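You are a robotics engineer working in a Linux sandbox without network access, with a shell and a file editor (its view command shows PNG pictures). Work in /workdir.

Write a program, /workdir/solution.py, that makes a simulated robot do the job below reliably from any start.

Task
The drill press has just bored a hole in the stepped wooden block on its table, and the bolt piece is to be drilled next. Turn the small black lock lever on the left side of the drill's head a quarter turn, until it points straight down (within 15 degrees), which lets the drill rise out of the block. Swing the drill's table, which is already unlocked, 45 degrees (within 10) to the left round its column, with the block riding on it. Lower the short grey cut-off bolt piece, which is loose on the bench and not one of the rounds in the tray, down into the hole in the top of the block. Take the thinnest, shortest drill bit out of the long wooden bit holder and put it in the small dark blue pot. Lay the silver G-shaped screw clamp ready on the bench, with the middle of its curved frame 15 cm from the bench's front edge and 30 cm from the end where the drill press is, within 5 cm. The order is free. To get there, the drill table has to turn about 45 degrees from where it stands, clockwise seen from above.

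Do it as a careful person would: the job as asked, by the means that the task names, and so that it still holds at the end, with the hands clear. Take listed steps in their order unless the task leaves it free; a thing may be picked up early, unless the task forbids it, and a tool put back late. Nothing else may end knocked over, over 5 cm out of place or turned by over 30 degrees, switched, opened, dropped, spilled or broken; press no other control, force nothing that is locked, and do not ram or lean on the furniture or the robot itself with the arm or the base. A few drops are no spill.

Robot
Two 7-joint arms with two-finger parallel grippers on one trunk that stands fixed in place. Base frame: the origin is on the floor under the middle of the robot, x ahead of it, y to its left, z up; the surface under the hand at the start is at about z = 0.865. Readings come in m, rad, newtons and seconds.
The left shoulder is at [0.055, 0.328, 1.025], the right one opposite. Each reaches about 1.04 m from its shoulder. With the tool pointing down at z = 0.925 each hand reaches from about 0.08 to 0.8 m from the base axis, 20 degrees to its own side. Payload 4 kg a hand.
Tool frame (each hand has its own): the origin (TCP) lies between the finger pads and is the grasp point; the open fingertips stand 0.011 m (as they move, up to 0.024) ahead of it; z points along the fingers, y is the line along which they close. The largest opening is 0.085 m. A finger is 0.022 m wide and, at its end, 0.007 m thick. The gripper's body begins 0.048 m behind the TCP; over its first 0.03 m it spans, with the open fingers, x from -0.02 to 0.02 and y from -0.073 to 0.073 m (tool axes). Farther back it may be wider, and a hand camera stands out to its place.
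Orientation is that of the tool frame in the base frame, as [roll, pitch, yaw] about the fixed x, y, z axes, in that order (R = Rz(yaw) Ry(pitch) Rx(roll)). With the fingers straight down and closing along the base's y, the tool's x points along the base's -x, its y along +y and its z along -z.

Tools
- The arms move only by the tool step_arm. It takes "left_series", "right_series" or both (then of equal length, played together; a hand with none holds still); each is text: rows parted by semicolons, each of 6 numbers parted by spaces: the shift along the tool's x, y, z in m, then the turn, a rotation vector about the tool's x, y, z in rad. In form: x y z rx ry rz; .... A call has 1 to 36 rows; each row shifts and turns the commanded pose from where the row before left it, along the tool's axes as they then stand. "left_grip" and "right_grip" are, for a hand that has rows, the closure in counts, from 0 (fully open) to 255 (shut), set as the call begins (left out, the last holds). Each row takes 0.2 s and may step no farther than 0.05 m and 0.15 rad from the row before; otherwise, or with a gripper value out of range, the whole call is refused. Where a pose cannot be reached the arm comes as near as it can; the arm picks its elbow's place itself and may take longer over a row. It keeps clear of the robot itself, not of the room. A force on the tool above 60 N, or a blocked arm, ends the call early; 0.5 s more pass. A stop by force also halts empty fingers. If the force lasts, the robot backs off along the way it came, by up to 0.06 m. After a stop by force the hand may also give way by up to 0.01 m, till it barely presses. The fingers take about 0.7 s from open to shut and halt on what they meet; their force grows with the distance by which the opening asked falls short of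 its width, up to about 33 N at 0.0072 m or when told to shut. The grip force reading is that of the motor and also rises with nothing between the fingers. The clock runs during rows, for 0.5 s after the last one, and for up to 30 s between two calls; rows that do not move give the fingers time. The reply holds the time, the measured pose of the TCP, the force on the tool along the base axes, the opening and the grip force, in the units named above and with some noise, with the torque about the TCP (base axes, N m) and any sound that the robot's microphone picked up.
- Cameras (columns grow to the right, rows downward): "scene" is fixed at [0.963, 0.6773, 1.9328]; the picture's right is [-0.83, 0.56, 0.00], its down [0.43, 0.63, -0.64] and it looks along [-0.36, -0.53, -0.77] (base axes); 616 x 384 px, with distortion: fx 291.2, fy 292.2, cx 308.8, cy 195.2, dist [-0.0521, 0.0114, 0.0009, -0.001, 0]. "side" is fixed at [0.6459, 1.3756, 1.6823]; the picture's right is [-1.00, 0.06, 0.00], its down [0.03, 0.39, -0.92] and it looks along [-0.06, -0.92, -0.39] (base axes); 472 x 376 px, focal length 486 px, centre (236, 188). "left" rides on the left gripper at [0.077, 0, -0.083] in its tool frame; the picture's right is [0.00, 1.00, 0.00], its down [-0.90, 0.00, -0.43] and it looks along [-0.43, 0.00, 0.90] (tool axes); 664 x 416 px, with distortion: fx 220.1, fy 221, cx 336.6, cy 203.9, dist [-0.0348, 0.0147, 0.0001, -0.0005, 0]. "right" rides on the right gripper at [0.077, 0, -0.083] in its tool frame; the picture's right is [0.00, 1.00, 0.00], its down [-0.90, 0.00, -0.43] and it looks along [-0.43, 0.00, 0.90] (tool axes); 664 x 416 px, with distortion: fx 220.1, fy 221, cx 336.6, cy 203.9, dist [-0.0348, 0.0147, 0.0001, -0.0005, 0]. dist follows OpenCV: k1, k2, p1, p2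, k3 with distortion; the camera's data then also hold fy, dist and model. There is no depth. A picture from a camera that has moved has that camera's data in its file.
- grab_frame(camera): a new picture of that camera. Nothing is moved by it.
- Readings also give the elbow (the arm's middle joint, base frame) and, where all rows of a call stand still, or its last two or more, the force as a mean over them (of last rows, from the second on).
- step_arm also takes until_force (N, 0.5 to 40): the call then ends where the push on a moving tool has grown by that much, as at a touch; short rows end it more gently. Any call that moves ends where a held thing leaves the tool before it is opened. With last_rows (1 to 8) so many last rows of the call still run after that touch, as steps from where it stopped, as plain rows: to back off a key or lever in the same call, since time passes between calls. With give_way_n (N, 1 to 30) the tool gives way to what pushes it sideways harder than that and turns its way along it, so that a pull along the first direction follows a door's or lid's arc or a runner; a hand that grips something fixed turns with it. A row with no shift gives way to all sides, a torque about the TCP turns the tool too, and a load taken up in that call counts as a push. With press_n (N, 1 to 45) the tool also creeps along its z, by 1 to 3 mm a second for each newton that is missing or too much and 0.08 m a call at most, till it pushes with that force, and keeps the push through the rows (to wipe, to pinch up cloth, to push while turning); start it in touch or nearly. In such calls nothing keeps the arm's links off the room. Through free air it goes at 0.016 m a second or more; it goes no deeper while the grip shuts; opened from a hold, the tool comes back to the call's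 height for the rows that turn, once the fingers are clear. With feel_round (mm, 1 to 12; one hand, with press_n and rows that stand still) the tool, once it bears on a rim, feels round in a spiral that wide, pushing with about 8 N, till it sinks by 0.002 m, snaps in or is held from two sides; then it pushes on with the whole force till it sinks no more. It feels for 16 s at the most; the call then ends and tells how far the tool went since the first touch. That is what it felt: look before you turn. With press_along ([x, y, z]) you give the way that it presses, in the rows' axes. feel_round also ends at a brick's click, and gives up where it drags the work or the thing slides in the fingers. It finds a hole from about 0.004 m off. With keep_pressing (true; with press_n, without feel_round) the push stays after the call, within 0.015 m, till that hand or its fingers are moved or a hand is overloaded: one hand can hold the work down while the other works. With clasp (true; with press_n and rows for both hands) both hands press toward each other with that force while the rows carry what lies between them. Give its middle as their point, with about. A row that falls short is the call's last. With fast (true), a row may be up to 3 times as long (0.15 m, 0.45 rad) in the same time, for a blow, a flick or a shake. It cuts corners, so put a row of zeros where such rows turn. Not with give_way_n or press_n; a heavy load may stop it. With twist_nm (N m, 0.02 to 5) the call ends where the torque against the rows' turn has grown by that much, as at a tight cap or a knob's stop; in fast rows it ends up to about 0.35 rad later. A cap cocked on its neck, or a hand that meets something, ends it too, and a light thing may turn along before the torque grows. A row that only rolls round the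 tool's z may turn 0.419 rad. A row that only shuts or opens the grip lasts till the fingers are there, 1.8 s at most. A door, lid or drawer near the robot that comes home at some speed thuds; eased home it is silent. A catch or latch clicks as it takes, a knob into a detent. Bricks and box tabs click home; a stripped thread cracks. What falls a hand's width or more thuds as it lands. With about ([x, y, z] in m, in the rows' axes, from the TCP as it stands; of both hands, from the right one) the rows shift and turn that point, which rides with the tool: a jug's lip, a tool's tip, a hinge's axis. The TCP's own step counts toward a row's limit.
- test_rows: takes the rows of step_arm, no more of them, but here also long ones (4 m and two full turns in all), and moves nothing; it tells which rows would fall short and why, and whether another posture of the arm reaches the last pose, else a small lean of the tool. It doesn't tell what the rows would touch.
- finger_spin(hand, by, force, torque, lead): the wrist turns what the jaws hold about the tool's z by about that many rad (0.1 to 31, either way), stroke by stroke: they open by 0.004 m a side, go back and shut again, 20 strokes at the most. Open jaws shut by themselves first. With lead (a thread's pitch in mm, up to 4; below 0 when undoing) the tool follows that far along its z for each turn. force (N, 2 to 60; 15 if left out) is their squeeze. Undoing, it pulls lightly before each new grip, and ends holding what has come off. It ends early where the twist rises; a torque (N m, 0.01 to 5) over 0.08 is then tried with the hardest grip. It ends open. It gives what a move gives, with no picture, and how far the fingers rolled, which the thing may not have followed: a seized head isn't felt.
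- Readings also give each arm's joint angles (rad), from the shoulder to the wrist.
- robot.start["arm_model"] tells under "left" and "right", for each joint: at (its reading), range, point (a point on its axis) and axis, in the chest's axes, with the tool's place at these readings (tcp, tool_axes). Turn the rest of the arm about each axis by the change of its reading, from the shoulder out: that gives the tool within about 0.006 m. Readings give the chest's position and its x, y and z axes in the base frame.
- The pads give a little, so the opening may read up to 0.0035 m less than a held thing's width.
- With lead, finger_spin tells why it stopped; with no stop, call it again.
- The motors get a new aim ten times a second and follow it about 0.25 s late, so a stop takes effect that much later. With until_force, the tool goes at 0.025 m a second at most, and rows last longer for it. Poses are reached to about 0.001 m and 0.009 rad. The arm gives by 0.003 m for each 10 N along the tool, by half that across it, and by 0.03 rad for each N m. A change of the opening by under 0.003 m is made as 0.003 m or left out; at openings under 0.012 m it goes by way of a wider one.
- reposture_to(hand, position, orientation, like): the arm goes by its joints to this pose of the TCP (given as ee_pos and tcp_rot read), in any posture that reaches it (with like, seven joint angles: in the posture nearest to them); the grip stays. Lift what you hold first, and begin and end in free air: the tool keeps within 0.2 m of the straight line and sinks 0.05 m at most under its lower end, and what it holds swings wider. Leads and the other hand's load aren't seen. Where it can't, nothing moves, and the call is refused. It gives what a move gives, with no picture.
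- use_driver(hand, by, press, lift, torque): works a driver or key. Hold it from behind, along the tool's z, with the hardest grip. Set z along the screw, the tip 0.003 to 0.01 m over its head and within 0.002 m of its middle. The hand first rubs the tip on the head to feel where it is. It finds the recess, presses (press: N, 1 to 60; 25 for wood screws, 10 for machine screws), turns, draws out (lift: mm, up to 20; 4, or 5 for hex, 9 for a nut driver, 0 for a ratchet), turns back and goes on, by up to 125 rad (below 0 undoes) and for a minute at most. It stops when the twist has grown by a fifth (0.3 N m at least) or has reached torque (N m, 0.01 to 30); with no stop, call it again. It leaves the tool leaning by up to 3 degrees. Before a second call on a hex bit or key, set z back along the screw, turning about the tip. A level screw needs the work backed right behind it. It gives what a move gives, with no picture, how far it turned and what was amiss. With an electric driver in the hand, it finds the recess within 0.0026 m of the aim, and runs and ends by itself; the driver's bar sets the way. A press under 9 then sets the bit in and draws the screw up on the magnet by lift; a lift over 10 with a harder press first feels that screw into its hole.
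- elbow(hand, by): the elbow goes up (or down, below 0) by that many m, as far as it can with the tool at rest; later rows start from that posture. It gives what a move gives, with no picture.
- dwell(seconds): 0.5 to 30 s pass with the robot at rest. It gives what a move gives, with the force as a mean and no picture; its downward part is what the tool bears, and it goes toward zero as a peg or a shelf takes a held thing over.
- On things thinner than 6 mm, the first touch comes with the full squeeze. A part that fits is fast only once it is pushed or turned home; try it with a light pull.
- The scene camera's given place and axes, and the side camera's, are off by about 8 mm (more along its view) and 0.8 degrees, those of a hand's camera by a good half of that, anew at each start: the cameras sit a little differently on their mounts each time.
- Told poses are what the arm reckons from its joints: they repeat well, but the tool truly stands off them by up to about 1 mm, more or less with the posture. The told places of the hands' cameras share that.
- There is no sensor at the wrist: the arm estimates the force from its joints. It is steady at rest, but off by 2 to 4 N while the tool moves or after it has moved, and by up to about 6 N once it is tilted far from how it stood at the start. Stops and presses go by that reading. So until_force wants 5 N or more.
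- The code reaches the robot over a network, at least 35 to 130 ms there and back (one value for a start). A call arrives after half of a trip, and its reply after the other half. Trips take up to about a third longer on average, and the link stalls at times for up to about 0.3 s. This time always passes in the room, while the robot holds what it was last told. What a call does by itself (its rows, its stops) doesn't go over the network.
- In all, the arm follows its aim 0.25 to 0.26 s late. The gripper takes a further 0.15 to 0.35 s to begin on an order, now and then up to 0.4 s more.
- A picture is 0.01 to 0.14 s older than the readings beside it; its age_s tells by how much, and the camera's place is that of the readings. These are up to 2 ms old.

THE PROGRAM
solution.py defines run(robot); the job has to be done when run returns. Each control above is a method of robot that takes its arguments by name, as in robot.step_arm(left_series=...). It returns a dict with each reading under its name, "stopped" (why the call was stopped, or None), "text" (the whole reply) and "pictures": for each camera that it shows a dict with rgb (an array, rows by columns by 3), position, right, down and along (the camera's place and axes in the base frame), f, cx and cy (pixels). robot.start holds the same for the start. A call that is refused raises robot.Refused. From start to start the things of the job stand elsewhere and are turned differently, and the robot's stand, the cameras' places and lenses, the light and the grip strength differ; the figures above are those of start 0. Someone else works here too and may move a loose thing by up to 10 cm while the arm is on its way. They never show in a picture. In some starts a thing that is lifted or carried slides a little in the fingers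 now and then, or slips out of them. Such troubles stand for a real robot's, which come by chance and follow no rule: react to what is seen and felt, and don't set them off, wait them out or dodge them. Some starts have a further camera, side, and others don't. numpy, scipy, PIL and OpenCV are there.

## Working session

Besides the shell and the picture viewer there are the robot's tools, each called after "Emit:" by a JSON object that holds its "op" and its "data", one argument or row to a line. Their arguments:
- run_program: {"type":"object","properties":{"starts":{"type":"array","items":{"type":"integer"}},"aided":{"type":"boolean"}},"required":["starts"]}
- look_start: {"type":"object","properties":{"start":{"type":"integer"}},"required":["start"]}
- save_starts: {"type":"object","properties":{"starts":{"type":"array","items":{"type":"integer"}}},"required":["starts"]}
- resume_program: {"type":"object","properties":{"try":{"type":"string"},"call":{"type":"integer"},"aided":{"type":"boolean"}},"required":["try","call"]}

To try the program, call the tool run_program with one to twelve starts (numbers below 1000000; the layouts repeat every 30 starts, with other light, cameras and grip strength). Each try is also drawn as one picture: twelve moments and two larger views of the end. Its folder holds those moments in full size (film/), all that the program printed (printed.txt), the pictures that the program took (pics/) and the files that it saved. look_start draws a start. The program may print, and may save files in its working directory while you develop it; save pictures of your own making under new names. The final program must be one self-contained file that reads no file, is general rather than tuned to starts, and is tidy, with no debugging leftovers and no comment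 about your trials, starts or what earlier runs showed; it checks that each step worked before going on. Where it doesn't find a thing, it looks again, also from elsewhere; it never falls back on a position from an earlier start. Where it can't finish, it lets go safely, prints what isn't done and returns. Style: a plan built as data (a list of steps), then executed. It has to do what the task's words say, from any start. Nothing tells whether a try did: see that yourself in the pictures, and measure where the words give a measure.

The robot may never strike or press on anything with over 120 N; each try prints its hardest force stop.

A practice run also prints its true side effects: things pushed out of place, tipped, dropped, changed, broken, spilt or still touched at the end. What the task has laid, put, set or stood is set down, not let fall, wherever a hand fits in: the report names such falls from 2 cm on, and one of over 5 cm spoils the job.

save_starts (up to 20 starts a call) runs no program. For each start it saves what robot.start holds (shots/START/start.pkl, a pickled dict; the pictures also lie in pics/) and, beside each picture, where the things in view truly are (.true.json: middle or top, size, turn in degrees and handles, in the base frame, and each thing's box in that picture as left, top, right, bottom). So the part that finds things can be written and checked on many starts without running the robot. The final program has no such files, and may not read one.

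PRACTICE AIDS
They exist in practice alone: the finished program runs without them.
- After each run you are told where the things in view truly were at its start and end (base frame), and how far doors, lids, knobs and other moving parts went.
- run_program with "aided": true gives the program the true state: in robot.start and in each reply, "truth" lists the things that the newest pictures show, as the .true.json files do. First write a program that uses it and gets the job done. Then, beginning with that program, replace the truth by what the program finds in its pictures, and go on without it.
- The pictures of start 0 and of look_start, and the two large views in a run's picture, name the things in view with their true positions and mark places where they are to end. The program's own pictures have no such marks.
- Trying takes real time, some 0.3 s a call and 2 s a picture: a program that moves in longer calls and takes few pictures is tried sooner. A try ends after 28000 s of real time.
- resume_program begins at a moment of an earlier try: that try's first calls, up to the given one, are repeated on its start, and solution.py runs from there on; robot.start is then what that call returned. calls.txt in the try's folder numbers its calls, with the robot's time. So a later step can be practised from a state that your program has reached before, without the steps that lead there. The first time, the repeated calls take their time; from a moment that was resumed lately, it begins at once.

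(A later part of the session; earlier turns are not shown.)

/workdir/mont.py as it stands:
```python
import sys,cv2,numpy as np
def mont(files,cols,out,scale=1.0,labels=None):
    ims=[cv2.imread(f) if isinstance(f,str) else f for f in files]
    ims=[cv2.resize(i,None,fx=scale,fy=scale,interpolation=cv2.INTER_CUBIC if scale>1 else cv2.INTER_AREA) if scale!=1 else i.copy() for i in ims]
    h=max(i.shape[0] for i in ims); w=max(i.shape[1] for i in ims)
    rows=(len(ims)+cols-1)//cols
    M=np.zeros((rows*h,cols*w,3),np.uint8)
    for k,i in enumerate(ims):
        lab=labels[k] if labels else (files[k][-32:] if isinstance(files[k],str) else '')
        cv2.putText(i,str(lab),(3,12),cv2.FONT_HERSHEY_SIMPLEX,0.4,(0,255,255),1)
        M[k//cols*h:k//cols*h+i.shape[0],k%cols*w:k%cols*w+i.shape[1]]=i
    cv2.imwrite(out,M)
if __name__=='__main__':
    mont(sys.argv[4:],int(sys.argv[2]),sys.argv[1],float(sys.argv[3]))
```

Emit:
{"op": "run_program", "data": {
  "starts": [215,216,217,218,219]
}}

```text
start 215: the program ran to its end; ended at 461 s after 240 calls; force stops 0; side effects: none; picture: runs/067_start215/film.png
truly, at the start (base frame, m): quill lock lever middle [0.66, -0.353, 1.272], turned to 90.0 degrees (shut 0.0, open 90.0); drill table middle [0.726, -0.397, 0.978], turned to 0.0 degrees (shut 0.0, open 60.0); cut-off bolt piece middle [0.514, -0.117, 0.878], turned -27.0 degrees; holding block bore top [0.702, -0.411, 1.009], turned -90.0 degrees; dip pot middle [0.884, 0.259, 0.89], turned 27.0 degrees; rusty screw clamp middle [0.602, 0.045, 0.877], turned -90.0 degrees; workbench top [0.7, 0.44, 0.865], turned -90.0 degrees; start button middle [0.639, -0.397, 1.289], slid to -0.0 (shut 0.0, open 0.004); speed dial middle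 [0.632, -0.417, 1.319], turned to -0.0 degrees (shut 0.0, open 220.0); chuck sleeve middle [0.702, -0.411, 1.155], turned to 0.0 degrees (shut -290.0, open 700.0); vice screw middle [0.62, 0.269, 0.908], turned to -0.0 degrees (shut -4200.0, open 3540.0); 9.5 mm drill bit middle [0.702, -0.411, 1.089], turned -90.0 degrees; vice jaw middle [0.62, 0.36, 0.897], slid to -0.0 (shut -0.035, open 0.03); chuck collar middle [0.702, -0.411, 1.179], turned to -0.0 degrees (shut 0.0, open 360.0); drill vice middle [0.62, 0.347, 0.893], turned -90.0 degrees; split holding block middle [0.702, -0.405, 1.01], turned -90.0 degrees
truly, at the end (base frame, m): quill lock lever middle [0.685, -0.351, 1.247], turned to -0.0 degrees (shut 0.0, open 90.0); drill table middle [0.757, -0.325, 0.978], turned to 43.9 degrees (shut 0.0, open 60.0); holding block bore top [0.731, -0.32, 1.009], turned -137.0 degrees; dip pot middle [0.884, 0.259, 0.89], turned 27.0 degrees; rusty screw clamp middle [0.391, -0.188, 0.877], turned -70.0 degrees; workbench top [0.7, 0.44, 0.865], turned -90.0 degrees; speed dial middle [0.632, -0.417, 1.319], turned to -0.0 degrees (shut 0.0, open 220.0); start button middle [0.639, -0.397, 1.289], slid to -0.0 (shut 0.0, open 0.004); pine offcut middle [0.6, 0.59, 0.875], turned -78.0 degrees; chuck sleeve middle [0.702, -0.411, 1.191], turned to 0.0 degrees (shut -290.0, open 700.0); chuck collar middle [0.702, -0.411, 1.215], turned to -0.0 degrees (shut 0.0, open 360.0); 9.5 mm drill bit middle [0.702, -0.411, 1.125], turned -90.0 degrees; feed handle middle [0.742, -0.493, 1.298], turned to -121.3 degrees (shut -122.0, open 48.0); quill middle [0.702, -0.411, 1.292], slid to -0.036 (shut -0.036, open 0.014); pine packer middle [0.69, 0.58, 0.881], turned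 -98.0 degrees
truly, parts that move: quill lock lever turns from 0 (shut) to 90 (open) degrees: 90 at the start, -0 to 90 on the way, -0 at the end; drill table turns from 0 (shut) to 60 (open) degrees: 0 at the start, 0 to 43.9 on the way, 43.9 at the end; start button slides from 0 (shut) to 4 (open) mm: -0 at the start, -0 to -0 on the way, -0 at the end; speed dial turns from 0 (shut) to 220 (open) degrees: -0 at the start, -0 to -0 on the way, -0 at the end; chuck sleeve turns from -290 (shut) to 700 (open) degrees: 0 at the start, 0 to 0 on the way, 0 at the end; vice screw turns from -4200 (shut) to 3540 (open) degrees: -0 at the start, -0 to -0 on the way, -0 at the end; vice jaw slides from -35 (shut) to 30 (open) mm: -0 at the start, -0 to -0 on the way, -0 at the end; chuck collar turns from 0 (shut) to 360 (open) degrees: -0 at the start, -0 to -0 on the way, -0 at the end
lay the clamp ready: the clamp is no longer where it was seen
The job is done.

start 216: the program ran to its end; ended at 448 s after 216 calls; force stops 0; side effects: none; picture: runs/067_start216/film.png
truly, at the start (base frame, m): quill lock lever middle [0.61, -0.203, 1.272], turned to 90.0 degrees (shut 0.0, open 90.0); drill table middle [0.676, -0.247, 0.978], turned to 0.0 degrees (shut 0.0, open 60.0); cut-off bolt piece middle [0.451, 0.116, 0.878], turned 17.0 degrees; holding block bore top [0.652, -0.261, 1.009], turned -90.0 degrees; 3 mm drill bit middle [0.91, 0.486, 0.903], turned 30.0 degrees; dip pot middle [1.034, 0.134, 0.89], turned 57.0 degrees; rusty screw clamp middle [0.552, 0.195, 0.877], turned -90.0 degrees; start button middle [0.589, -0.247, 1.289], slid to -0.0 (shut 0.0, open 0.004); chuck sleeve middle [0.652, -0.261, 1.155], turned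 to 0.0 degrees (shut -290.0, open 700.0); 9.5 mm drill bit middle [0.652, -0.261, 1.089], turned -90.0 degrees; speed dial middle [0.582, -0.267, 1.319], turned to -0.0 degrees (shut 0.0, open 220.0); chuck collar middle [0.652, -0.261, 1.179], turned to -0.0 degrees (shut 0.0, open 360.0); vice screw middle [0.57, 0.419, 0.908], turned to -0.0 degrees (shut -4200.0, open 3540.0); quill middle [0.652, -0.261, 1.256], slid to -0.0 (shut -0.036, open 0.014); split holding block middle [0.652, -0.255, 1.01], turned -90.0 degrees; clamp pad middle [0.515, 0.184, 0.877], slid to 0.0 (shut -0.034, open 0.058)
truly, at the end (base frame, m): quill lock lever middle [0.634, -0.201, 1.247], turned to 1.8 degrees (shut 0.0, open 90.0); drill table middle [0.708, -0.174, 0.978], turned to 44.6 degrees (shut 0.0, open 60.0); holding block bore top [0.683, -0.168, 1.009], turned -139.0 degrees; dip pot middle [1.034, 0.134, 0.89], turned 57.0 degrees; rusty screw clamp middle [0.339, -0.036, 0.877], turned -90.0 degrees; vice jaw middle [0.57, 0.51, 0.897], slid to -0.0 (shut -0.035, open 0.03); drill vice middle [0.57, 0.497, 0.893], turned -90.0 degrees; vice screw middle [0.57, 0.419, 0.908], turned to -0.0 degrees (shut -4200.0, open 3540.0)
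truly, parts that move: quill lock lever turns from 0 (shut) to 90 (open) degrees: 90 at the start, 1.8 to 90 on the way, 1.8 at the end; drill table turns from 0 (shut) to 60 (open) degrees: 0 at the start, 0 to 44.6 on the way, 44.6 at the end; start button slides from 0 (shut) to 4 (open) mm: -0 at the start, -0 to -0 on the way, -0 at the end; chuck sleeve turns from -290 (shut) to 700 (open) degrees: 0 at the start, 0 to 0 on the way, 0 at the end; speed dial turns from 0 (shut) to 220 (open) degrees: -0 at the start, -0 to -0 on the way, -0 at the end; chuck collar turns from 0 (shut) to 360 (open) degrees: -0 at the start, -0 to -0 on the way, -0 at the end; vice screw turns from -4200 (shut) to 3540 (open) degrees: -0 at the start, -0 to -0 on the way, -0 at the end; quill slides from -36 (shut) to 14 (open) mm: -0 at the start, -36 to -0 on the way, -36 at the end
The job is done.

start 217: the program ran to its end; ended at 449 s after 223 calls; force stops 0; side effects: none; picture: runs/067_start217/film.png
truly, at the start (base frame, m): quill lock lever middle [0.61, -0.303, 1.272], turned to 90.0 degrees (shut 0.0, open 90.0); drill table middle [0.676, -0.347, 0.978], turned to 0.0 degrees (shut 0.0, open 60.0); cut-off bolt piece middle [0.455, 0.069, 0.878], turned 97.0 degrees; holding block bore top [0.652, -0.361, 1.009], turned -90.0 degrees; 3 mm drill bit middle [0.91, 0.386, 0.903], turned 30.0 degrees; dip pot middle [0.998, 0.081, 0.89], turned -57.0 degrees; rusty screw clamp middle [0.552, 0.095, 0.877], turned -90.0 degrees; workbench top [0.65, 0.49, 0.865], turned -90.0 degrees; start button middle [0.589, -0.347, 1.289], slid to -0.0 (shut 0.0, open 0.004); chuck sleeve middle [0.652, -0.361, 1.155], turned to 0.0 degrees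 (shut -290.0, open 700.0); 9.5 mm drill bit middle [0.652, -0.361, 1.089], turned -90.0 degrees; chuck collar middle [0.652, -0.361, 1.179], turned to -0.0 degrees (shut 0.0, open 360.0); speed dial middle [0.582, -0.367, 1.319], turned to -0.0 degrees (shut 0.0, open 220.0); vice screw middle [0.57, 0.319, 0.908], turned to -0.0 degrees (shut -4200.0, open 3540.0); split holding block middle [0.652, -0.355, 1.01], turned -90.0 degrees; quill middle [0.652, -0.361, 1.256], slid to -0.0 (shut -0.036, open 0.014)
truly, at the end (base frame, m): quill lock lever middle [0.635, -0.301, 1.247], turned to -0.0 degrees (shut 0.0, open 90.0); drill table middle [0.708, -0.273, 0.978], turned to 45.0 degrees (shut 0.0, open 60.0); cut-off bolt piece middle [0.687, -0.263, 1.023], turned 7.0 degrees; holding block bore top [0.687, -0.263, 1.009], turned -138.0 degrees; dip pot middle [0.998, 0.081, 0.89], turned -57.0 degrees; rusty screw clamp middle [0.34, -0.137, 0.877], turned -90.0 degrees; workbench top [0.65, 0.49, 0.865], turned -90.0 degrees; speed dial middle [0.582, -0.367, 1.319], turned to -0.0 degrees (shut 0.0, open 220.0); start button middle [0.589, -0.347, 1.289], slid to -0.0 (shut 0.0, open 0.004); feed handle middle [0.692, -0.443, 1.298], turned to -121.3 degrees (shut -122.0, open 48.0); chuck sleeve middle [0.652, -0.361, 1.191], turned to 0.0 degrees (shut -290.0, open 700.0); chuck collar middle [0.652, -0.361, 1.215], turned to -0.0 degrees (shut 0.0, open 360.0); 9.5 mm drill bit middle [0.652, -0.361, 1.125], turned -90.0 degrees; quill middle [0.652, -0.361, 1.292], slid to -0.036 (shut -0.036, open 0.014); vice jaw middle [0.57, 0.41, 0.897], slid to -0.0 (shut -0.035, open 0.03); drill vice middle [0.57, 0.397, 0.893], turned -90.0 degrees
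truly, parts that move: quill lock lever turns from 0 (shut) to 90 (open) degrees: 90 at the start, -0 to 90 on the way, -0 at the end; drill table turns from 0 (shut) to 60 (open) degrees: 0 at the start, 0 to 45 on the way, 45 at the end; start button slides from 0 (shut) to 4 (open) mm: -0 at the start, -0 to -0 on the way, -0 at the end; chuck sleeve turns from -290 (shut) to 700 (open) degrees: 0 at the start, 0 to 0 on the way, 0 at the end; chuck collar turns from 0 (shut) to 360 (open) degrees: -0 at the start, -0 to -0 on the way, -0 at the end; speed dial turns from 0 (shut) to 220 (open) degrees: -0 at the start, -0 to -0 on the way, -0 at the end; vice screw turns from -4200 (shut) to 3540 (open) degrees: -0 at the start, -0 to -0 on the way, -0 at the end; quill slides from -36 (shut) to 14 (open) mm: -0 at the start, -36 to -0 on the way, -36 at the end
The job is done.

start 218: the program ran to its end; ended at 434 s after 215 calls; force stops 0; side effects: none; picture: runs/067_start218/film.png
truly, at the start (base frame, m): quill lock lever middle [0.61, -0.203, 1.272], turned to 90.0 degrees (shut 0.0, open 90.0); drill table middle [0.676, -0.247, 0.978], turned to 0.0 degrees (shut 0.0, open 60.0); cut-off bolt piece middle [0.294, -0.138, 0.878], turned 105.0 degrees; holding block bore top [0.652, -0.261, 1.009], turned -90.0 degrees; dip pot middle [0.821, 0.024, 0.89], turned 24.0 degrees; rusty screw clamp middle [0.552, 0.195, 0.877], turned -90.0 degrees; stop button middle [0.592, -0.285, 1.289], slid to -0.0 (shut 0.0, open 0.004); start button middle [0.589, -0.247, 1.289], slid to -0.0 (shut 0.0, open 0.004); chuck sleeve middle [0.652, -0.261, 1.155], turned to 0.0 degrees (shut -290.0, open 700.0); 9.5 mm drill bit middle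 [0.652, -0.261, 1.089], turned -90.0 degrees; speed dial middle [0.582, -0.267, 1.319], turned to -0.0 degrees (shut 0.0, open 220.0); chuck collar middle [0.652, -0.261, 1.179], turned to -0.0 degrees (shut 0.0, open 360.0); vice screw middle [0.57, 0.419, 0.908], turned to -0.0 degrees (shut -4200.0, open 3540.0); quill middle [0.652, -0.261, 1.256], slid to -0.0 (shut -0.036, open 0.014); split holding block middle [0.652, -0.255, 1.01], turned -90.0 degrees; clamp pad middle [0.515, 0.184, 0.877], slid to 0.0 (shut -0.034, open 0.058)
truly, at the end (base frame, m): quill lock lever middle [0.635, -0.201, 1.247], turned to -0.0 degrees (shut 0.0, open 90.0); drill table middle [0.709, -0.173, 0.978], turned to 45.4 degrees (shut 0.0, open 60.0); holding block bore top [0.679, -0.167, 1.009], turned -136.0 degrees; dip pot middle [0.821, 0.024, 0.89], turned 24.0 degrees; rusty screw clamp middle [0.34, -0.036, 0.877], turned -90.0 degrees; vice jaw middle [0.57, 0.51, 0.897], slid to -0.0 (shut -0.035, open 0.03); drill vice middle [0.57, 0.497, 0.893], turned -90.0 degrees; vice screw middle [0.57, 0.419, 0.908], turned to -0.0 degrees (shut -4200.0, open 3540.0)
truly, parts that move: quill lock lever turns from 0 (shut) to 90 (open) degrees: 90 at the start, -0 to 90 on the way, -0 at the end; drill table turns from 0 (shut) to 60 (open) degrees: 0 at the start, 0 to 45.4 on the way, 45.4 at the end; stop button slides from 0 (shut) to 4 (open) mm: -0 at the start, -0 to -0 on the way, -0 at the end; start button slides from 0 (shut) to 4 (open) mm: -0 at the start, -0 to -0 on the way, -0 at the end; chuck sleeve turns from -290 (shut) to 700 (open) degrees: 0 at the start, 0 to 0 on the way, 0 at the end; speed dial turns from 0 (shut) to 220 (open) degrees: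 -0 at the start, -0 to -0 on the way, -0 at the end; chuck collar turns from 0 (shut) to 360 (open) degrees: -0 at the start, -0 to -0 on the way, -0 at the end; vice screw turns from -4200 (shut) to 3540 (open) degrees: -0 at the start, -0 to -0 on the way, -0 at the end
The job is done.

start 219: the program ran to its end; ended at 460 s after 221 calls; force stops 0; side effects: none; picture: runs/067_start219/film.png
truly, at the start (base frame, m): quill lock lever middle [0.61, -0.203, 1.272], turned to 90.0 degrees (shut 0.0, open 90.0); drill table middle [0.676, -0.247, 0.978], turned to 0.0 degrees (shut 0.0, open 60.0); cut-off bolt piece middle [0.283, -0.041, 0.878], turned -143.0 degrees; holding block bore top [0.652, -0.261, 1.009], turned -90.0 degrees; dip pot middle [1.022, 0.116, 0.89], turned 74.0 degrees; rusty screw clamp middle [0.552, 0.195, 0.877], turned -90.0 degrees; workbench top [0.65, 0.59, 0.865], turned -90.0 degrees; stop button middle [0.592, -0.285, 1.289], slid to -0.0 (shut 0.0, open 0.004); start button middle [0.589, -0.247, 1.289], slid to -0.0 (shut 0.0, open 0.004); chuck sleeve middle [0.652, -0.261, 1.155], turned to 0.0 degrees (shut -290.0, open 700.0); speed dial middle [0.582, -0.267, 1.319], turned to -0.0 degrees (shut 0.0, open 220.0); 9.5 mm drill bit middle [0.652, -0.261, 1.089], turned -90.0 degrees; chuck collar middle [0.652, -0.261, 1.179], turned to -0.0 degrees (shut 0.0, open 360.0); vice screw middle [0.57, 0.419, 0.908], turned to -0.0 degrees (shut -4200.0, open 3540.0); quill middle [0.652, -0.261, 1.256], slid to -0.0 (shut -0.036, open 0.014); split holding block middle [0.652, -0.255, 1.01], turned -90.0 degrees
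truly, at the end (base frame, m): quill lock lever middle [0.635, -0.201, 1.247], turned to -0.0 degrees (shut 0.0, open 90.0); drill table middle [0.709, -0.173, 0.978], turned to 45.7 degrees (shut 0.0, open 60.0); holding block bore top [0.684, -0.164, 1.009], turned -138.0 degrees; dip pot middle [1.022, 0.116, 0.89], turned 74.0 degrees; rusty screw clamp middle [0.343, -0.037, 0.877], turned -90.0 degrees; workbench top [0.65, 0.59, 0.865], turned -90.0 degrees; pine offcut middle [0.55, 0.74, 0.875], turned -78.0 degrees; vice jaw middle [0.57, 0.51, 0.897], slid to -0.0 (shut -0.035, open 0.03); drill vice middle [0.57, 0.497, 0.893], turned -90.0 degrees; vice screw middle [0.57, 0.419, 0.908], turned to -0.0 degrees (shut -4200.0, open 3540.0); pine packer middle [0.64, 0.73, 0.881], turned -98.0 degrees; middle bench drawer middle [0.401, 0.52, 0.743], slid to 0.0 (shut 0.0, open 0.34)
truly, parts that move: quill lock lever turns from 0 (shut) to 90 (open) degrees: 90 at the start, -0 to 90 on the way, -0 at the end; drill table turns from 0 (shut) to 60 (open) degrees: 0 at the start, 0 to 45.7 on the way, 45.7 at the end; stop button slides from 0 (shut) to 4 (open) mm: -0 at the start, -0 to -0 on the way, -0 at the end; start button slides from 0 (shut) to 4 (open) mm: -0 at the start, -0 to -0 on the way, -0 at the end; chuck sleeve turns from -290 (shut) to 700 (open) degrees: 0 at the start, 0 to 0 on the way, 0 at the end; speed dial turns from 0 (shut) to 220 (open) degrees: -0 at the start, -0 to -0 on the way, -0 at the end; chuck collar turns from 0 (shut) to 360 (open) degrees: -0 at the start, -0 to -0 on the way, -0 at the end; vice screw turns from -4200 (shut) to 3540 (open) degrees: -0 at the start, -0 to -0 on the way, -0 at the end
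The job is done.
```

```bash
cd /workdir && cat vf.py && python3 vf.py 067
```

```text
"""vf.py RUN [start=potx,poty ...]: the program's last close pictures of the hole and the pot"""
import sys,glob,json,cv2,numpy as np,tr
from mont import mont
run=sys.argv[1]; over=dict(a.split('=') for a in sys.argv[2:])
ims=[];labs=[]
for d in sorted(glob.glob(f'runs/{run}_start*'),key=lambda d:int(d.split('start')[1])):
    n=int(d.split('start')[1]); T=tr.truth(n%30); w=np.array(T['workbench']['top'])
    pot=np.array(T['dip pot']['centre'],float)
    if str(n) in over: pot[:2]=list(map(float,over[str(n)].split(',')))
    hole=np.array([w[0]+0.033,w[1]-0.757,1.033])
    for name,p,size in (('hole',hole,0.04),('pot',pot+[0,0,0.01],0.05)):
        got=[]
        for f in sorted(glob.glob(d+'/pics/*.json'),key=lambda f:int(f.split('/')[-1].split('_')[0])):
            if 'left' not in f and 'right' not in f: continue
            c=json.load(open(f)); v=p-c['position']; l=np.array([v@c['right'],v@c['down'],v@c['along']])
            if np.linalg.norm(v)<0.4 and l[2]>0.93*np.linalg.norm(v):
                u=l[:2]/l[2]*c['f']+[c['cx'],c['cy']]; r=int(size/l[2]*c['f'])
                im=cv2.getRectSubPix(cv2.imread(f[:-4]+'png'),(2*r,2*r),tuple(map(float,u)))
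                im=cv2.resize(im,(230,230),interpolation=cv2.INTER_CUBIC)
                if name=='pot': im=(255*(im/255.)**0.6).astype(np.uint8)
                got.append((im,'%d %s %s'%(n,name,f.split('/')[-1][:-5])))
        for im,l in ([(np.zeros((230,230,3),np.uint8),'')]*2+got)[-2:]: ims.append(im); labs.append(l)
mont(ims,4,'v.png',1,labs)
```

View /workdir/v.png

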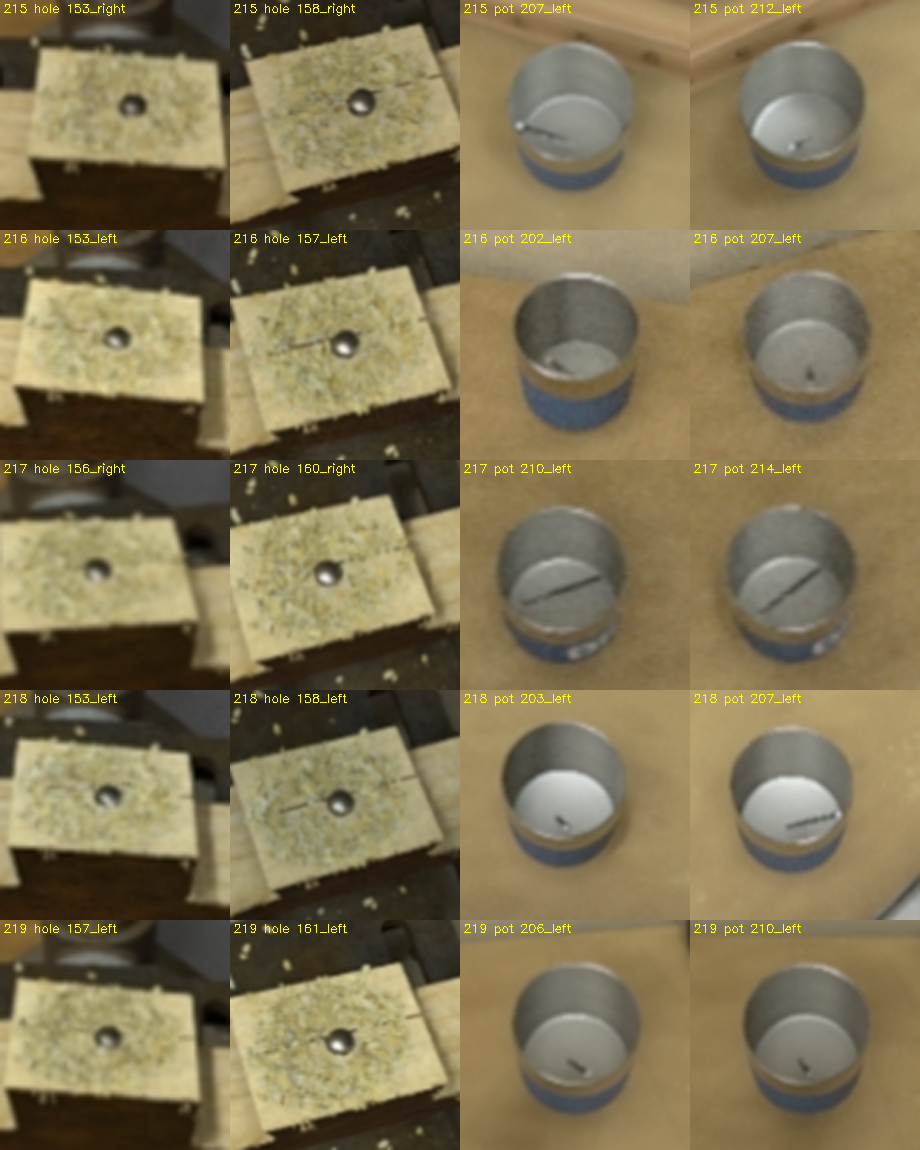

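Emit:
{"op": "run_program", "data": {
  "starts": [220,221,222,223,224]
}}

```text
start 220: the program ran to its end; ended at 404 s after 214 calls; force stops 0; side effects: none; picture: runs/068_start220/film.png
truly, at the start (base frame, m): quill lock lever middle [0.61, -0.103, 1.272], turned to 90.0 degrees (shut 0.0, open 90.0); drill table middle [0.676, -0.147, 0.978], turned to 0.0 degrees (shut 0.0, open 60.0); cut-off bolt piece middle [0.395, 0.069, 0.878], turned -165.0 degrees; holding block bore top [0.652, -0.161, 1.009], turned -90.0 degrees; 3 mm drill bit middle [0.91, 0.586, 0.903], turned 30.0 degrees; dip pot middle [1.056, 0.251, 0.89], turned 17.0 degrees; rusty screw clamp middle [0.552, 0.295, 0.877], turned -90.0 degrees; workbench top [0.65, 0.69, 0.865], turned -90.0 degrees; clamp pad middle [0.515, 0.284, 0.877], slid to 0.0 (shut -0.034, open 0.058); stop button middle [0.592, -0.185, 1.289], slid to -0.0 (shut 0.0, open 0.004); clamp screw middle [0.515, 0.189, 0.878], turned to -0.0 degrees (shut -6120.0, open 10440.0); start button middle [0.589, -0.147, 1.289], slid to -0.0 (shut 0.0, open 0.004); speed dial middle [0.582, -0.167, 1.319], turned to -0.0 degrees (shut 0.0, open 220.0); chuck sleeve middle [0.652, -0.161, 1.155], turned to 0.0 degrees (shut -290.0, open 700.0); 9.5 mm drill bit middle [0.652, -0.161, 1.089], turned -90.0 degrees; chuck collar middle [0.652, -0.161, 1.179], turned to -0.0 degrees (shut 0.0, open 360.0)
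truly, at the end (base frame, m): quill lock lever middle [0.635, -0.101, 1.247], turned to -0.0 degrees (shut 0.0, open 90.0); drill table middle [0.709, -0.073, 0.978], turned to 45.2 degrees (shut 0.0, open 60.0); holding block bore top [0.684, -0.066, 1.009], turned -137.0 degrees; dip pot middle [1.056, 0.251, 0.89], turned 17.0 degrees; rusty screw clamp middle [0.342, 0.061, 0.877], turned -90.0 degrees; workbench top [0.65, 0.69, 0.865], turned -90.0 degrees; vice jaw middle [0.57, 0.61, 0.897], slid to -0.0 (shut -0.035, open 0.03); vice screw middle [0.57, 0.519, 0.908], turned to -0.0 degrees (shut -4200.0, open 3540.0); drill vice middle [0.57, 0.597, 0.893], turned -90.0 degrees; pine offcut middle [0.55, 0.84, 0.875], turned -78.0 degrees; pine packer middle [0.64, 0.83, 0.881], turned -98.0 degrees
truly, parts that move: quill lock lever turns from 0 (shut) to 90 (open) degrees: 90 at the start, -0 to 90 on the way, -0 at the end; drill table turns from 0 (shut) to 60 (open) degrees: 0 at the start, 0 to 45.2 on the way, 45.2 at the end; clamp pad slides from -34 (shut) to 58 (open) mm: 0 at the start, 0 to 0 on the way, -0 at the end; stop button slides from 0 (shut) to 4 (open) mm: -0 at the start, -0 to -0 on the way, -0 at the end; clamp screw turns from -6120 (shut) to 10440 (open) degrees: -0 at the start, -0 to -0 on the way, -0 at the end; start button slides from 0 (shut) to 4 (open) mm: -0 at the start, -0 to -0 on the way, -0 at the end; speed dial turns from 0 (shut) to 220 (open) degrees: -0 at the start, -0 to -0 on the way, -0 at the end; chuck sleeve turns from -290 (shut) to 700 (open) degrees: 0 at the start, 0 to 0 on the way, 0 at the end
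The job is done.

start 221: the program ran to its end; ended at 606 s after 312 calls; force stops 0; side effects: none; picture: runs/068_start221/film.png
truly, at the start (base frame, m): quill lock lever middle [0.66, -0.353, 1.272], turned to 90.0 degrees (shut 0.0, open 90.0); drill table middle [0.726, -0.397, 0.978], turned to 0.0 degrees (shut 0.0, open 60.0); cut-off bolt piece middle [0.593, -0.157, 0.878], turned -41.0 degrees; holding block bore top [0.702, -0.411, 1.009], turned -90.0 degrees; dip pot middle [0.866, -0.015, 0.89], turned -172.0 degrees; rusty screw clamp middle [0.602, 0.045, 0.877], turned -90.0 degrees; workbench top [0.7, 0.44, 0.865], turned -90.0 degrees; start button middle [0.639, -0.397, 1.289], slid to -0.0 (shut 0.0, open 0.004); stop button middle [0.642, -0.435, 1.289], slid to -0.0 (shut 0.0, open 0.004); speed dial middle [0.632, -0.417, 1.319], turned to -0.0 degrees (shut 0.0, open 220.0); chuck sleeve middle [0.702, -0.411, 1.155], turned to 0.0 degrees (shut -290.0, open 700.0); vice screw middle [0.62, 0.269, 0.908], turned to -0.0 degrees (shut -4200.0, open 3540.0); 9.5 mm drill bit middle [0.702, -0.411, 1.089], turned -90.0 degrees; vice jaw middle [0.62, 0.36, 0.897], slid to -0.0 (shut -0.035, open 0.03); chuck collar middle [0.702, -0.411, 1.179], turned to -0.0 degrees (shut 0.0, open 360.0); drill vice middle [0.62, 0.347, 0.893], turned -90.0 degrees
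truly, at the end (base frame, m): quill lock lever middle [0.685, -0.351, 1.247], turned to -0.0 degrees (shut 0.0, open 90.0); drill table middle [0.758, -0.323, 0.978], turned to 45.0 degrees (shut 0.0, open 60.0); holding block bore top [0.732, -0.318, 1.009], turned -137.0 degrees; dip pot middle [0.866, -0.015, 0.89], turned -172.0 degrees; rusty screw clamp middle [0.389, -0.188, 0.877], turned -89.0 degrees; workbench top [0.7, 0.44, 0.865], turned -90.0 degrees; stop button middle [0.642, -0.435, 1.289], slid to -0.0 (shut 0.0, open 0.004); speed dial middle [0.632, -0.417, 1.319], turned to -0.0 degrees (shut 0.0, open 220.0); start button middle [0.639, -0.397, 1.289], slid to -0.0 (shut 0.0, open 0.004); pine offcut middle [0.6, 0.59, 0.875], turned -78.0 degrees; chuck sleeve middle [0.702, -0.411, 1.191], turned to 0.0 degrees (shut -290.0, open 700.0); chuck collar middle [0.702, -0.411, 1.215], turned to -0.0 degrees (shut 0.0, open 360.0); 9.5 mm drill bit middle [0.702, -0.411, 1.125], turned -90.0 degrees; feed handle middle [0.742, -0.493, 1.298], turned to -121.3 degrees (shut -122.0, open 48.0); quill middle [0.702, -0.411, 1.292], slid to -0.036 (shut -0.036, open 0.014); pine packer middle [0.69, 0.58, 0.881], turned -98.0 degrees
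truly, parts that move: quill lock lever turns from 0 (shut) to 90 (open) degrees: 90 at the start, -0 to 90 on the way, -0 at the end; drill table turns from 0 (shut) to 60 (open) degrees: 0 at the start, 0 to 45 on the way, 45 at the end; start button slides from 0 (shut) to 4 (open) mm: -0 at the start, -0 to -0 on the way, -0 at the end; stop button slides from 0 (shut) to 4 (open) mm: -0 at the start, -0 to -0 on the way, -0 at the end; speed dial turns from 0 (shut) to 220 (open) degrees: -0 at the start, -0 to -0 on the way, -0 at the end; chuck sleeve turns from -290 (shut) to 700 (open) degrees: 0 at the start, 0 to 0 on the way, 0 at the end; vice screw turns from -4200 (shut) to 3540 (open) degrees: -0 at the start, -0 to -0 on the way, -0 at the end; vice jaw slides from -35 (shut) to 30 (open) mm: -0 at the start, -0 to -0 on the way, -0 at the end
put the bit in the pot: the bit slipped out of the fingers
put the bit in the pot: the bit slipped out of the fingers
The job is done.

start 222: the program ran to its end; ended at 449 s after 220 calls; force stops 0; side effects: none; picture: runs/068_start222/film.png
truly, at the start (base frame, m): quill lock lever middle [0.61, -0.203, 1.272], turned to 90.0 degrees (shut 0.0, open 90.0); drill table middle [0.676, -0.247, 0.978], turned to 0.0 degrees (shut 0.0, open 60.0); cut-off bolt piece middle [0.475, -0.062, 0.878], turned 25.0 degrees; holding block bore top [0.652, -0.261, 1.009], turned -90.0 degrees; 3 mm drill bit middle [0.91, 0.486, 0.903], turned 30.0 degrees; dip pot middle [0.678, 0.19, 0.89], turned -100.0 degrees; rusty screw clamp middle [0.552, 0.195, 0.877], turned -90.0 degrees; start button middle [0.589, -0.247, 1.289], slid to -0.0 (shut 0.0, open 0.004); chuck sleeve middle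 [0.652, -0.261, 1.155], turned to 0.0 degrees (shut -290.0, open 700.0); speed dial middle [0.582, -0.267, 1.319], turned to -0.0 degrees (shut 0.0, open 220.0); 9.5 mm drill bit middle [0.652, -0.261, 1.089], turned -90.0 degrees; chuck collar middle [0.652, -0.261, 1.179], turned to -0.0 degrees (shut 0.0, open 360.0); vice screw middle [0.57, 0.419, 0.908], turned to -0.0 degrees (shut -4200.0, open 3540.0); quill middle [0.652, -0.261, 1.256], slid to -0.0 (shut -0.036, open 0.014); split holding block middle [0.652, -0.255, 1.01], turned -90.0 degrees; clamp pad middle [0.515, 0.184, 0.877], slid to 0.0 (shut -0.034, open 0.058)
truly, at the end (base frame, m): quill lock lever middle [0.635, -0.201, 1.247], turned to -0.0 degrees (shut 0.0, open 90.0); drill table middle [0.709, -0.173, 0.978], turned to 45.3 degrees (shut 0.0, open 60.0); holding block bore top [0.681, -0.166, 1.009], turned -137.0 degrees; 3 mm drill bit middle [0.67, 0.179, 0.898], turned -6.0 degrees; dip pot middle [0.678, 0.19, 0.89], turned -100.0 degrees; rusty screw clamp middle [0.338, -0.036, 0.877], turned -89.0 degrees; vice jaw middle [0.57, 0.51, 0.897], slid to -0.0 (shut -0.035, open 0.03); drill vice middle [0.57, 0.497, 0.893], turned -90.0 degrees; vice screw middle [0.57, 0.419, 0.908], turned to -0.0 degrees (shut -4200.0, open 3540.0)
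truly, parts that move: quill lock lever turns from 0 (shut) to 90 (open) degrees: 90 at the start, -0 to 90 on the way, -0 at the end; drill table turns from 0 (shut) to 60 (open) degrees: 0 at the start, 0 to 45.3 on the way, 45.3 at the end; start button slides from 0 (shut) to 4 (open) mm: -0 at the start, -0 to -0 on the way, -0 at the end; chuck sleeve turns from -290 (shut) to 700 (open) degrees: 0 at the start, 0 to 0 on the way, 0 at the end; speed dial turns from 0 (shut) to 220 (open) degrees: -0 at the start, -0 to -0 on the way, -0 at the end; chuck collar turns from 0 (shut) to 360 (open) degrees: -0 at the start, -0 to -0 on the way, -0 at the end; vice screw turns from -4200 (shut) to 3540 (open) degrees: -0 at the start, -0 to -0 on the way, -0 at the end; quill slides from -36 (shut) to 14 (open) mm: -0 at the start, -36 to -0 on the way, -36 at the end
The job is done.

start 223: the program ran to its end; ended at 420 s after 216 calls; force stops 0; side effects: none; picture: runs/068_start223/film.png
truly, at the start (base frame, m): quill lock lever middle [0.61, -0.303, 1.272], turned to 90.0 degrees (shut 0.0, open 90.0); drill table middle [0.676, -0.347, 0.978], turned to 0.0 degrees (shut 0.0, open 60.0); cut-off bolt piece middle [0.349, -0.202, 0.878], turned -71.0 degrees; holding block bore top [0.652, -0.361, 1.009], turned -90.0 degrees; 3 mm drill bit middle [0.91, 0.386, 0.903], turned 30.0 degrees; dip pot middle [0.816, -0.09, 0.89], turned -26.0 degrees; rusty screw clamp middle [0.552, 0.095, 0.877], turned -90.0 degrees; workbench top [0.65, 0.49, 0.865], turned -90.0 degrees; start button middle [0.589, -0.347, 1.289], slid to -0.0 (shut 0.0, open 0.004); stop button middle [0.592, -0.385, 1.289], slid to -0.0 (shut 0.0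, open 0.004); chuck sleeve middle [0.652, -0.361, 1.155], turned to 0.0 degrees (shut -290.0, open 700.0); 9.5 mm drill bit middle [0.652, -0.361, 1.089], turned -90.0 degrees; chuck collar middle [0.652, -0.361, 1.179], turned to -0.0 degrees (shut 0.0, open 360.0); speed dial middle [0.582, -0.367, 1.319], turned to -0.0 degrees (shut 0.0, open 220.0); vice screw middle [0.57, 0.319, 0.908], turned to -0.0 degrees (shut -4200.0, open 3540.0); split holding block middle [0.652, -0.355, 1.01], turned -90.0 degrees
truly, at the end (base frame, m): quill lock lever middle [0.635, -0.301, 1.247], turned to -0.0 degrees (shut 0.0, open 90.0); drill table middle [0.708, -0.274, 0.978], turned to 44.4 degrees (shut 0.0, open 60.0); cut-off bolt piece middle [0.675, -0.27, 1.023], turned -39.0 degrees; holding block bore top [0.675, -0.27, 1.009], turned -136.0 degrees; dip pot middle [0.816, -0.09, 0.89], turned -26.0 degrees; rusty screw clamp middle [0.34, -0.135, 0.877], turned -89.0 degrees; workbench top [0.65, 0.49, 0.865], turned -90.0 degrees; pine offcut middle [0.55, 0.64, 0.875], turned -78.0 degrees; stop button middle [0.592, -0.385, 1.289], slid to -0.0 (shut 0.0, open 0.004); speed dial middle [0.582, -0.367, 1.319], turned to -0.0 degrees (shut 0.0, open 220.0); start button middle [0.589, -0.347, 1.289], slid to -0.0 (shut 0.0, open 0.004); feed handle middle [0.692, -0.443, 1.298], turned to -121.3 degrees (shut -122.0, open 48.0); chuck sleeve middle [0.652, -0.361, 1.191], turned to 0.0 degrees (shut -290.0, open 700.0); chuck collar middle [0.652, -0.361, 1.215], turned to -0.0 degrees (shut 0.0, open 360.0); 9.5 mm drill bit middle [0.652, -0.361, 1.125], turned -90.0 degrees; pine packer middle [0.64, 0.63, 0.881], turned -98.0 degrees
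truly, parts that move: quill lock lever turns from 0 (shut) to 90 (open) degrees: 90 at the start, -0 to 90 on the way, -0 at the end; drill table turns from 0 (shut) to 60 (open) degrees: 0 at the start, 0 to 44.4 on the way, 44.4 at the end; start button slides from 0 (shut) to 4 (open) mm: -0 at the start, -0 to -0 on the way, -0 at the end; stop button slides from 0 (shut) to 4 (open) mm: -0 at the start, -0 to -0 on the way, -0 at the end; chuck sleeve turns from -290 (shut) to 700 (open) degrees: 0 at the start, 0 to 0 on the way, 0 at the end; chuck collar turns from 0 (shut) to 360 (open) degrees: -0 at the start, -0 to -0 on the way, -0 at the end; speed dial turns from 0 (shut) to 220 (open) degrees: -0 at the start, -0 to -0 on the way, -0 at the end; vice screw turns from -4200 (shut) to 3540 (open) degrees: -0 at the start, -0 to -0 on the way, -0 at the end
The job is done.

start 224: the program ran to its end; ended at 482 s after 250 calls; force stops 0; side effects: none; picture: runs/068_start224/film.png
truly, at the start (base frame, m): quill lock lever middle [0.61, -0.303, 1.272], turned to 90.0 degrees (shut 0.0, open 90.0); drill table middle [0.676, -0.347, 0.978], turned to 0.0 degrees (shut 0.0, open 60.0); cut-off bolt piece middle [0.348, -0.095, 0.878], turned -74.0 degrees; holding block bore top [0.652, -0.361, 1.009], turned -90.0 degrees; 3 mm drill bit middle [0.91, 0.386, 0.903], turned 30.0 degrees; dip pot middle [0.814, 0.14, 0.89], turned 25.0 degrees; rusty screw clamp middle [0.544, 0.097, 0.877], turned -86.0 degrees; workbench top [0.65, 0.49, 0.865], turned -90.0 degrees; start button middle [0.589, -0.347, 1.289], slid to -0.0 (shut 0.0, open 0.004); chuck sleeve middle [0.652, -0.361, 1.155], turned to 0.0 degrees (shut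 -290.0, open 700.0); 9.5 mm drill bit middle [0.652, -0.361, 1.089], turned -90.0 degrees; chuck collar middle [0.652, -0.361, 1.179], turned to -0.0 degrees (shut 0.0, open 360.0); speed dial middle [0.582, -0.367, 1.319], turned to -0.0 degrees (shut 0.0, open 220.0); vice screw middle [0.57, 0.319, 0.908], turned to -0.0 degrees (shut -4200.0, open 3540.0); split holding block middle [0.652, -0.355, 1.01], turned -90.0 degrees; quill middle [0.652, -0.361, 1.256], slid to -0.0 (shut -0.036, open 0.014)
truly, at the end (base frame, m): quill lock lever middle [0.635, -0.301, 1.247], turned to -0.0 degrees (shut 0.0, open 90.0); drill table middle [0.709, -0.273, 0.978], turned to 45.4 degrees (shut 0.0, open 60.0); holding block bore top [0.685, -0.267, 1.009], turned -135.0 degrees; dip pot middle [0.814, 0.14, 0.89], turned 25.0 degrees; rusty screw clamp middle [0.342, -0.139, 0.877], turned -86.0 degrees; workbench top [0.65, 0.49, 0.865], turned -90.0 degrees; speed dial middle [0.582, -0.367, 1.319], turned to -0.0 degrees (shut 0.0, open 220.0); start button middle [0.589, -0.347, 1.289], slid to -0.0 (shut 0.0, open 0.004); feed handle middle [0.692, -0.443, 1.298], turned to -121.3 degrees (shut -122.0, open 48.0); chuck sleeve middle [0.652, -0.361, 1.191], turned to 0.0 degrees (shut -290.0, open 700.0); chuck collar middle [0.652, -0.361, 1.215], turned to -0.0 degrees (shut 0.0, open 360.0); 9.5 mm drill bit middle [0.652, -0.361, 1.125], turned -90.0 degrees; quill middle [0.652, -0.361, 1.292], slid to -0.036 (shut -0.036, open 0.014); vice jaw middle [0.57, 0.41, 0.897], slid to -0.0 (shut -0.035, open 0.03); drill vice middle [0.57, 0.397, 0.893], turned -90.0 degrees
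truly, parts that move: quill lock lever turns from 0 (shut) to 90 (open) degrees: 90 at the start, -0 to 90 on the way, -0 at the end; drill table turns from 0 (shut) to 60 (open) degrees: 0 at the start, 0 to 45.4 on the way, 45.4 at the end; start button slides from 0 (shut) to 4 (open) mm: -0 at the start, -0 to -0 on the way, -0 at the end; chuck sleeve turns from -290 (shut) to 700 (open) degrees: 0 at the start, 0 to 0 on the way, 0 at the end; chuck collar turns from 0 (shut) to 360 (open) degrees: -0 at the start, -0 to -0 on the way, -0 at the end; speed dial turns from 0 (shut) to 220 (open) degrees: -0 at the start, -0 to -0 on the way, -0 at the end; vice screw turns from -4200 (shut) to 3540 (open) degrees: -0 at the start, -0 to -0 on the way, -0 at the end; quill slides from -36 (shut) to 14 (open) mm: -0 at the start, -36 to -0 on the way, -36 at the end
lower the bolt into the hole: the bolt slipped out of the fingers
The job is done.
```

```bash
cd /workdir && python3 vf.py 068 && grep -n -i "thud\|slip\|left the\|sound" runs/068_start221/calls.txt runs/068_start224/calls.txt | head -20; head -3 runs/068_start221/calls.txt
```

```text
1 1.1 s dwell
2 1.1 s grab_frame
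3 2.2 s dwell
```

View /workdir/v.png

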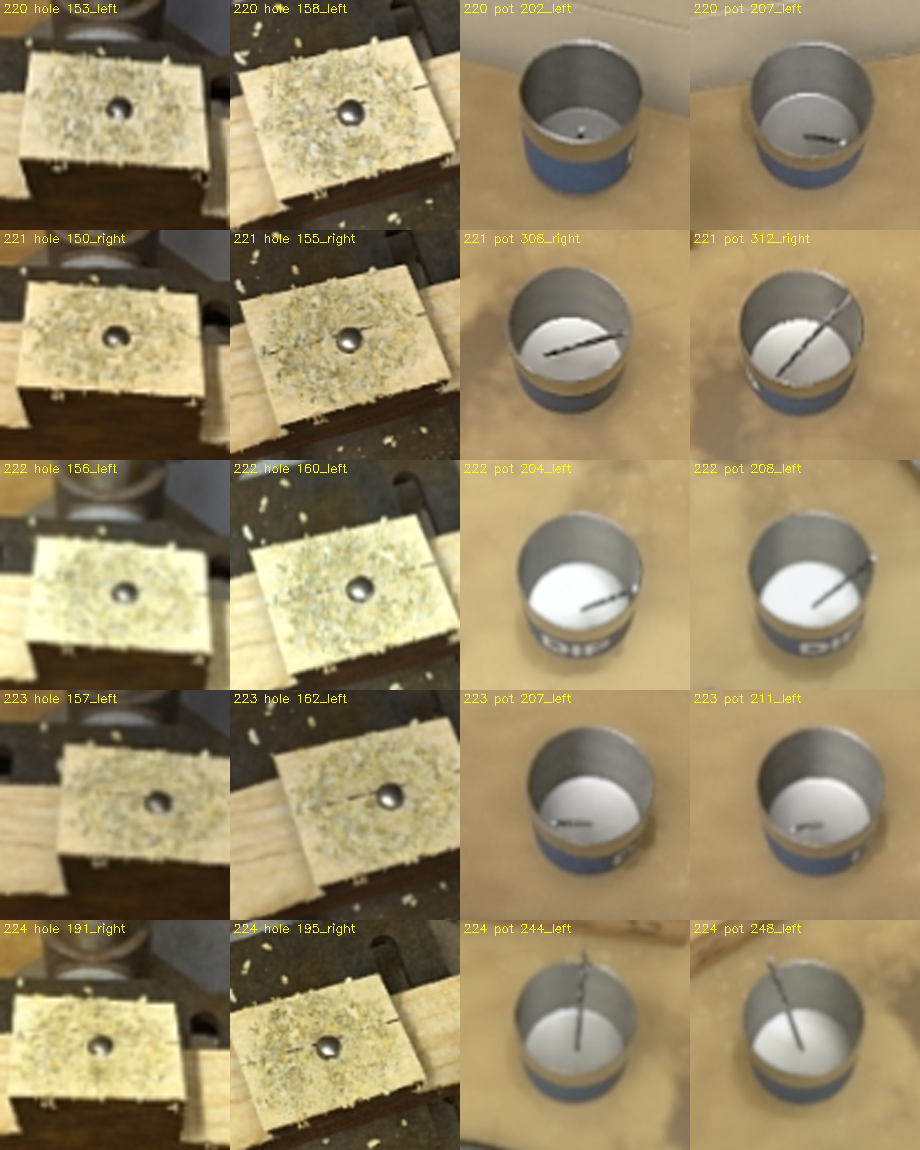

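View /workdir/runs/068_start221/film.png

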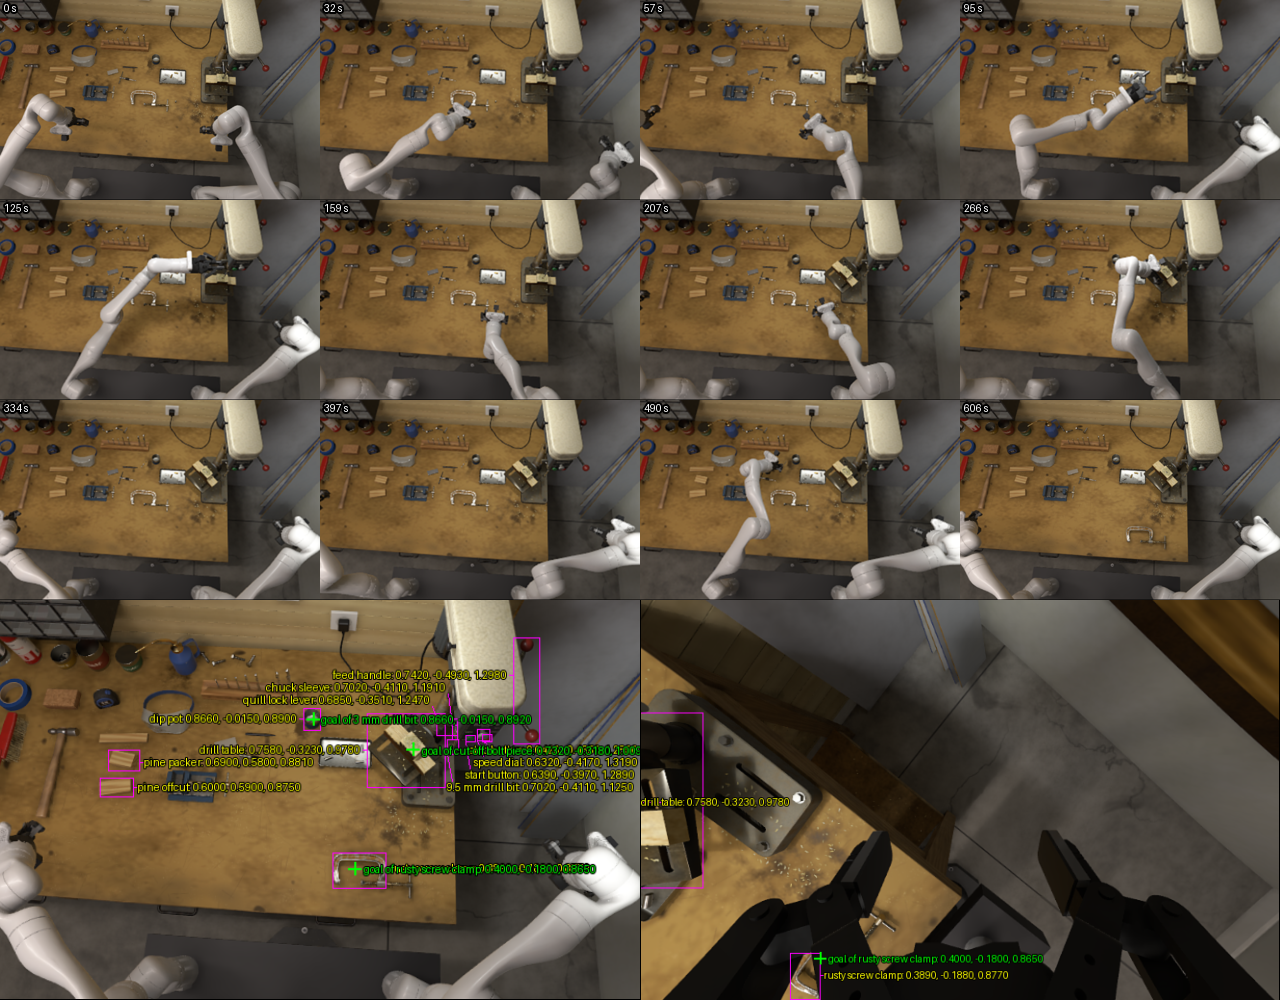

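```bash
cd /workdir && tail -25 runs/068_start221/calls.txt; ls runs/068_start221/pics | grep png | sort -n | tail -8; ls runs/068_start221
```

```text
288 562.4 s dwell
289 562.5 s grab_frame
290 566.7 s step_arm
291 567.8 s dwell
292 567.9 s grab_frame
293 569.3 s step_arm
294 571.6 s step_arm
295 574.3 s step_arm
296 575.1 s step_arm
297 577.6 s step_arm
298 579.7 s step_arm
299 580.9 s step_arm
300 582.2 s step_arm
301 588.4 s step_arm
302 589.2 s step_arm
303 594.0 s step_arm
304 594.9 s step_arm
305 596.0 s dwell
306 596.0 s grab_frame
307 598.5 s step_arm
308 599.3 s step_arm
309 600.3 s dwell
310 600.4 s grab_frame
311 604.9 s step_arm
312 605.8 s step_arm
308_right.png
312_right.png
320_left.png
324_left.png
329_left.png
332_left.png
347_right.png
351_right.png
calls.txt
film
film.png
pics
printed.txt
solution.py
```

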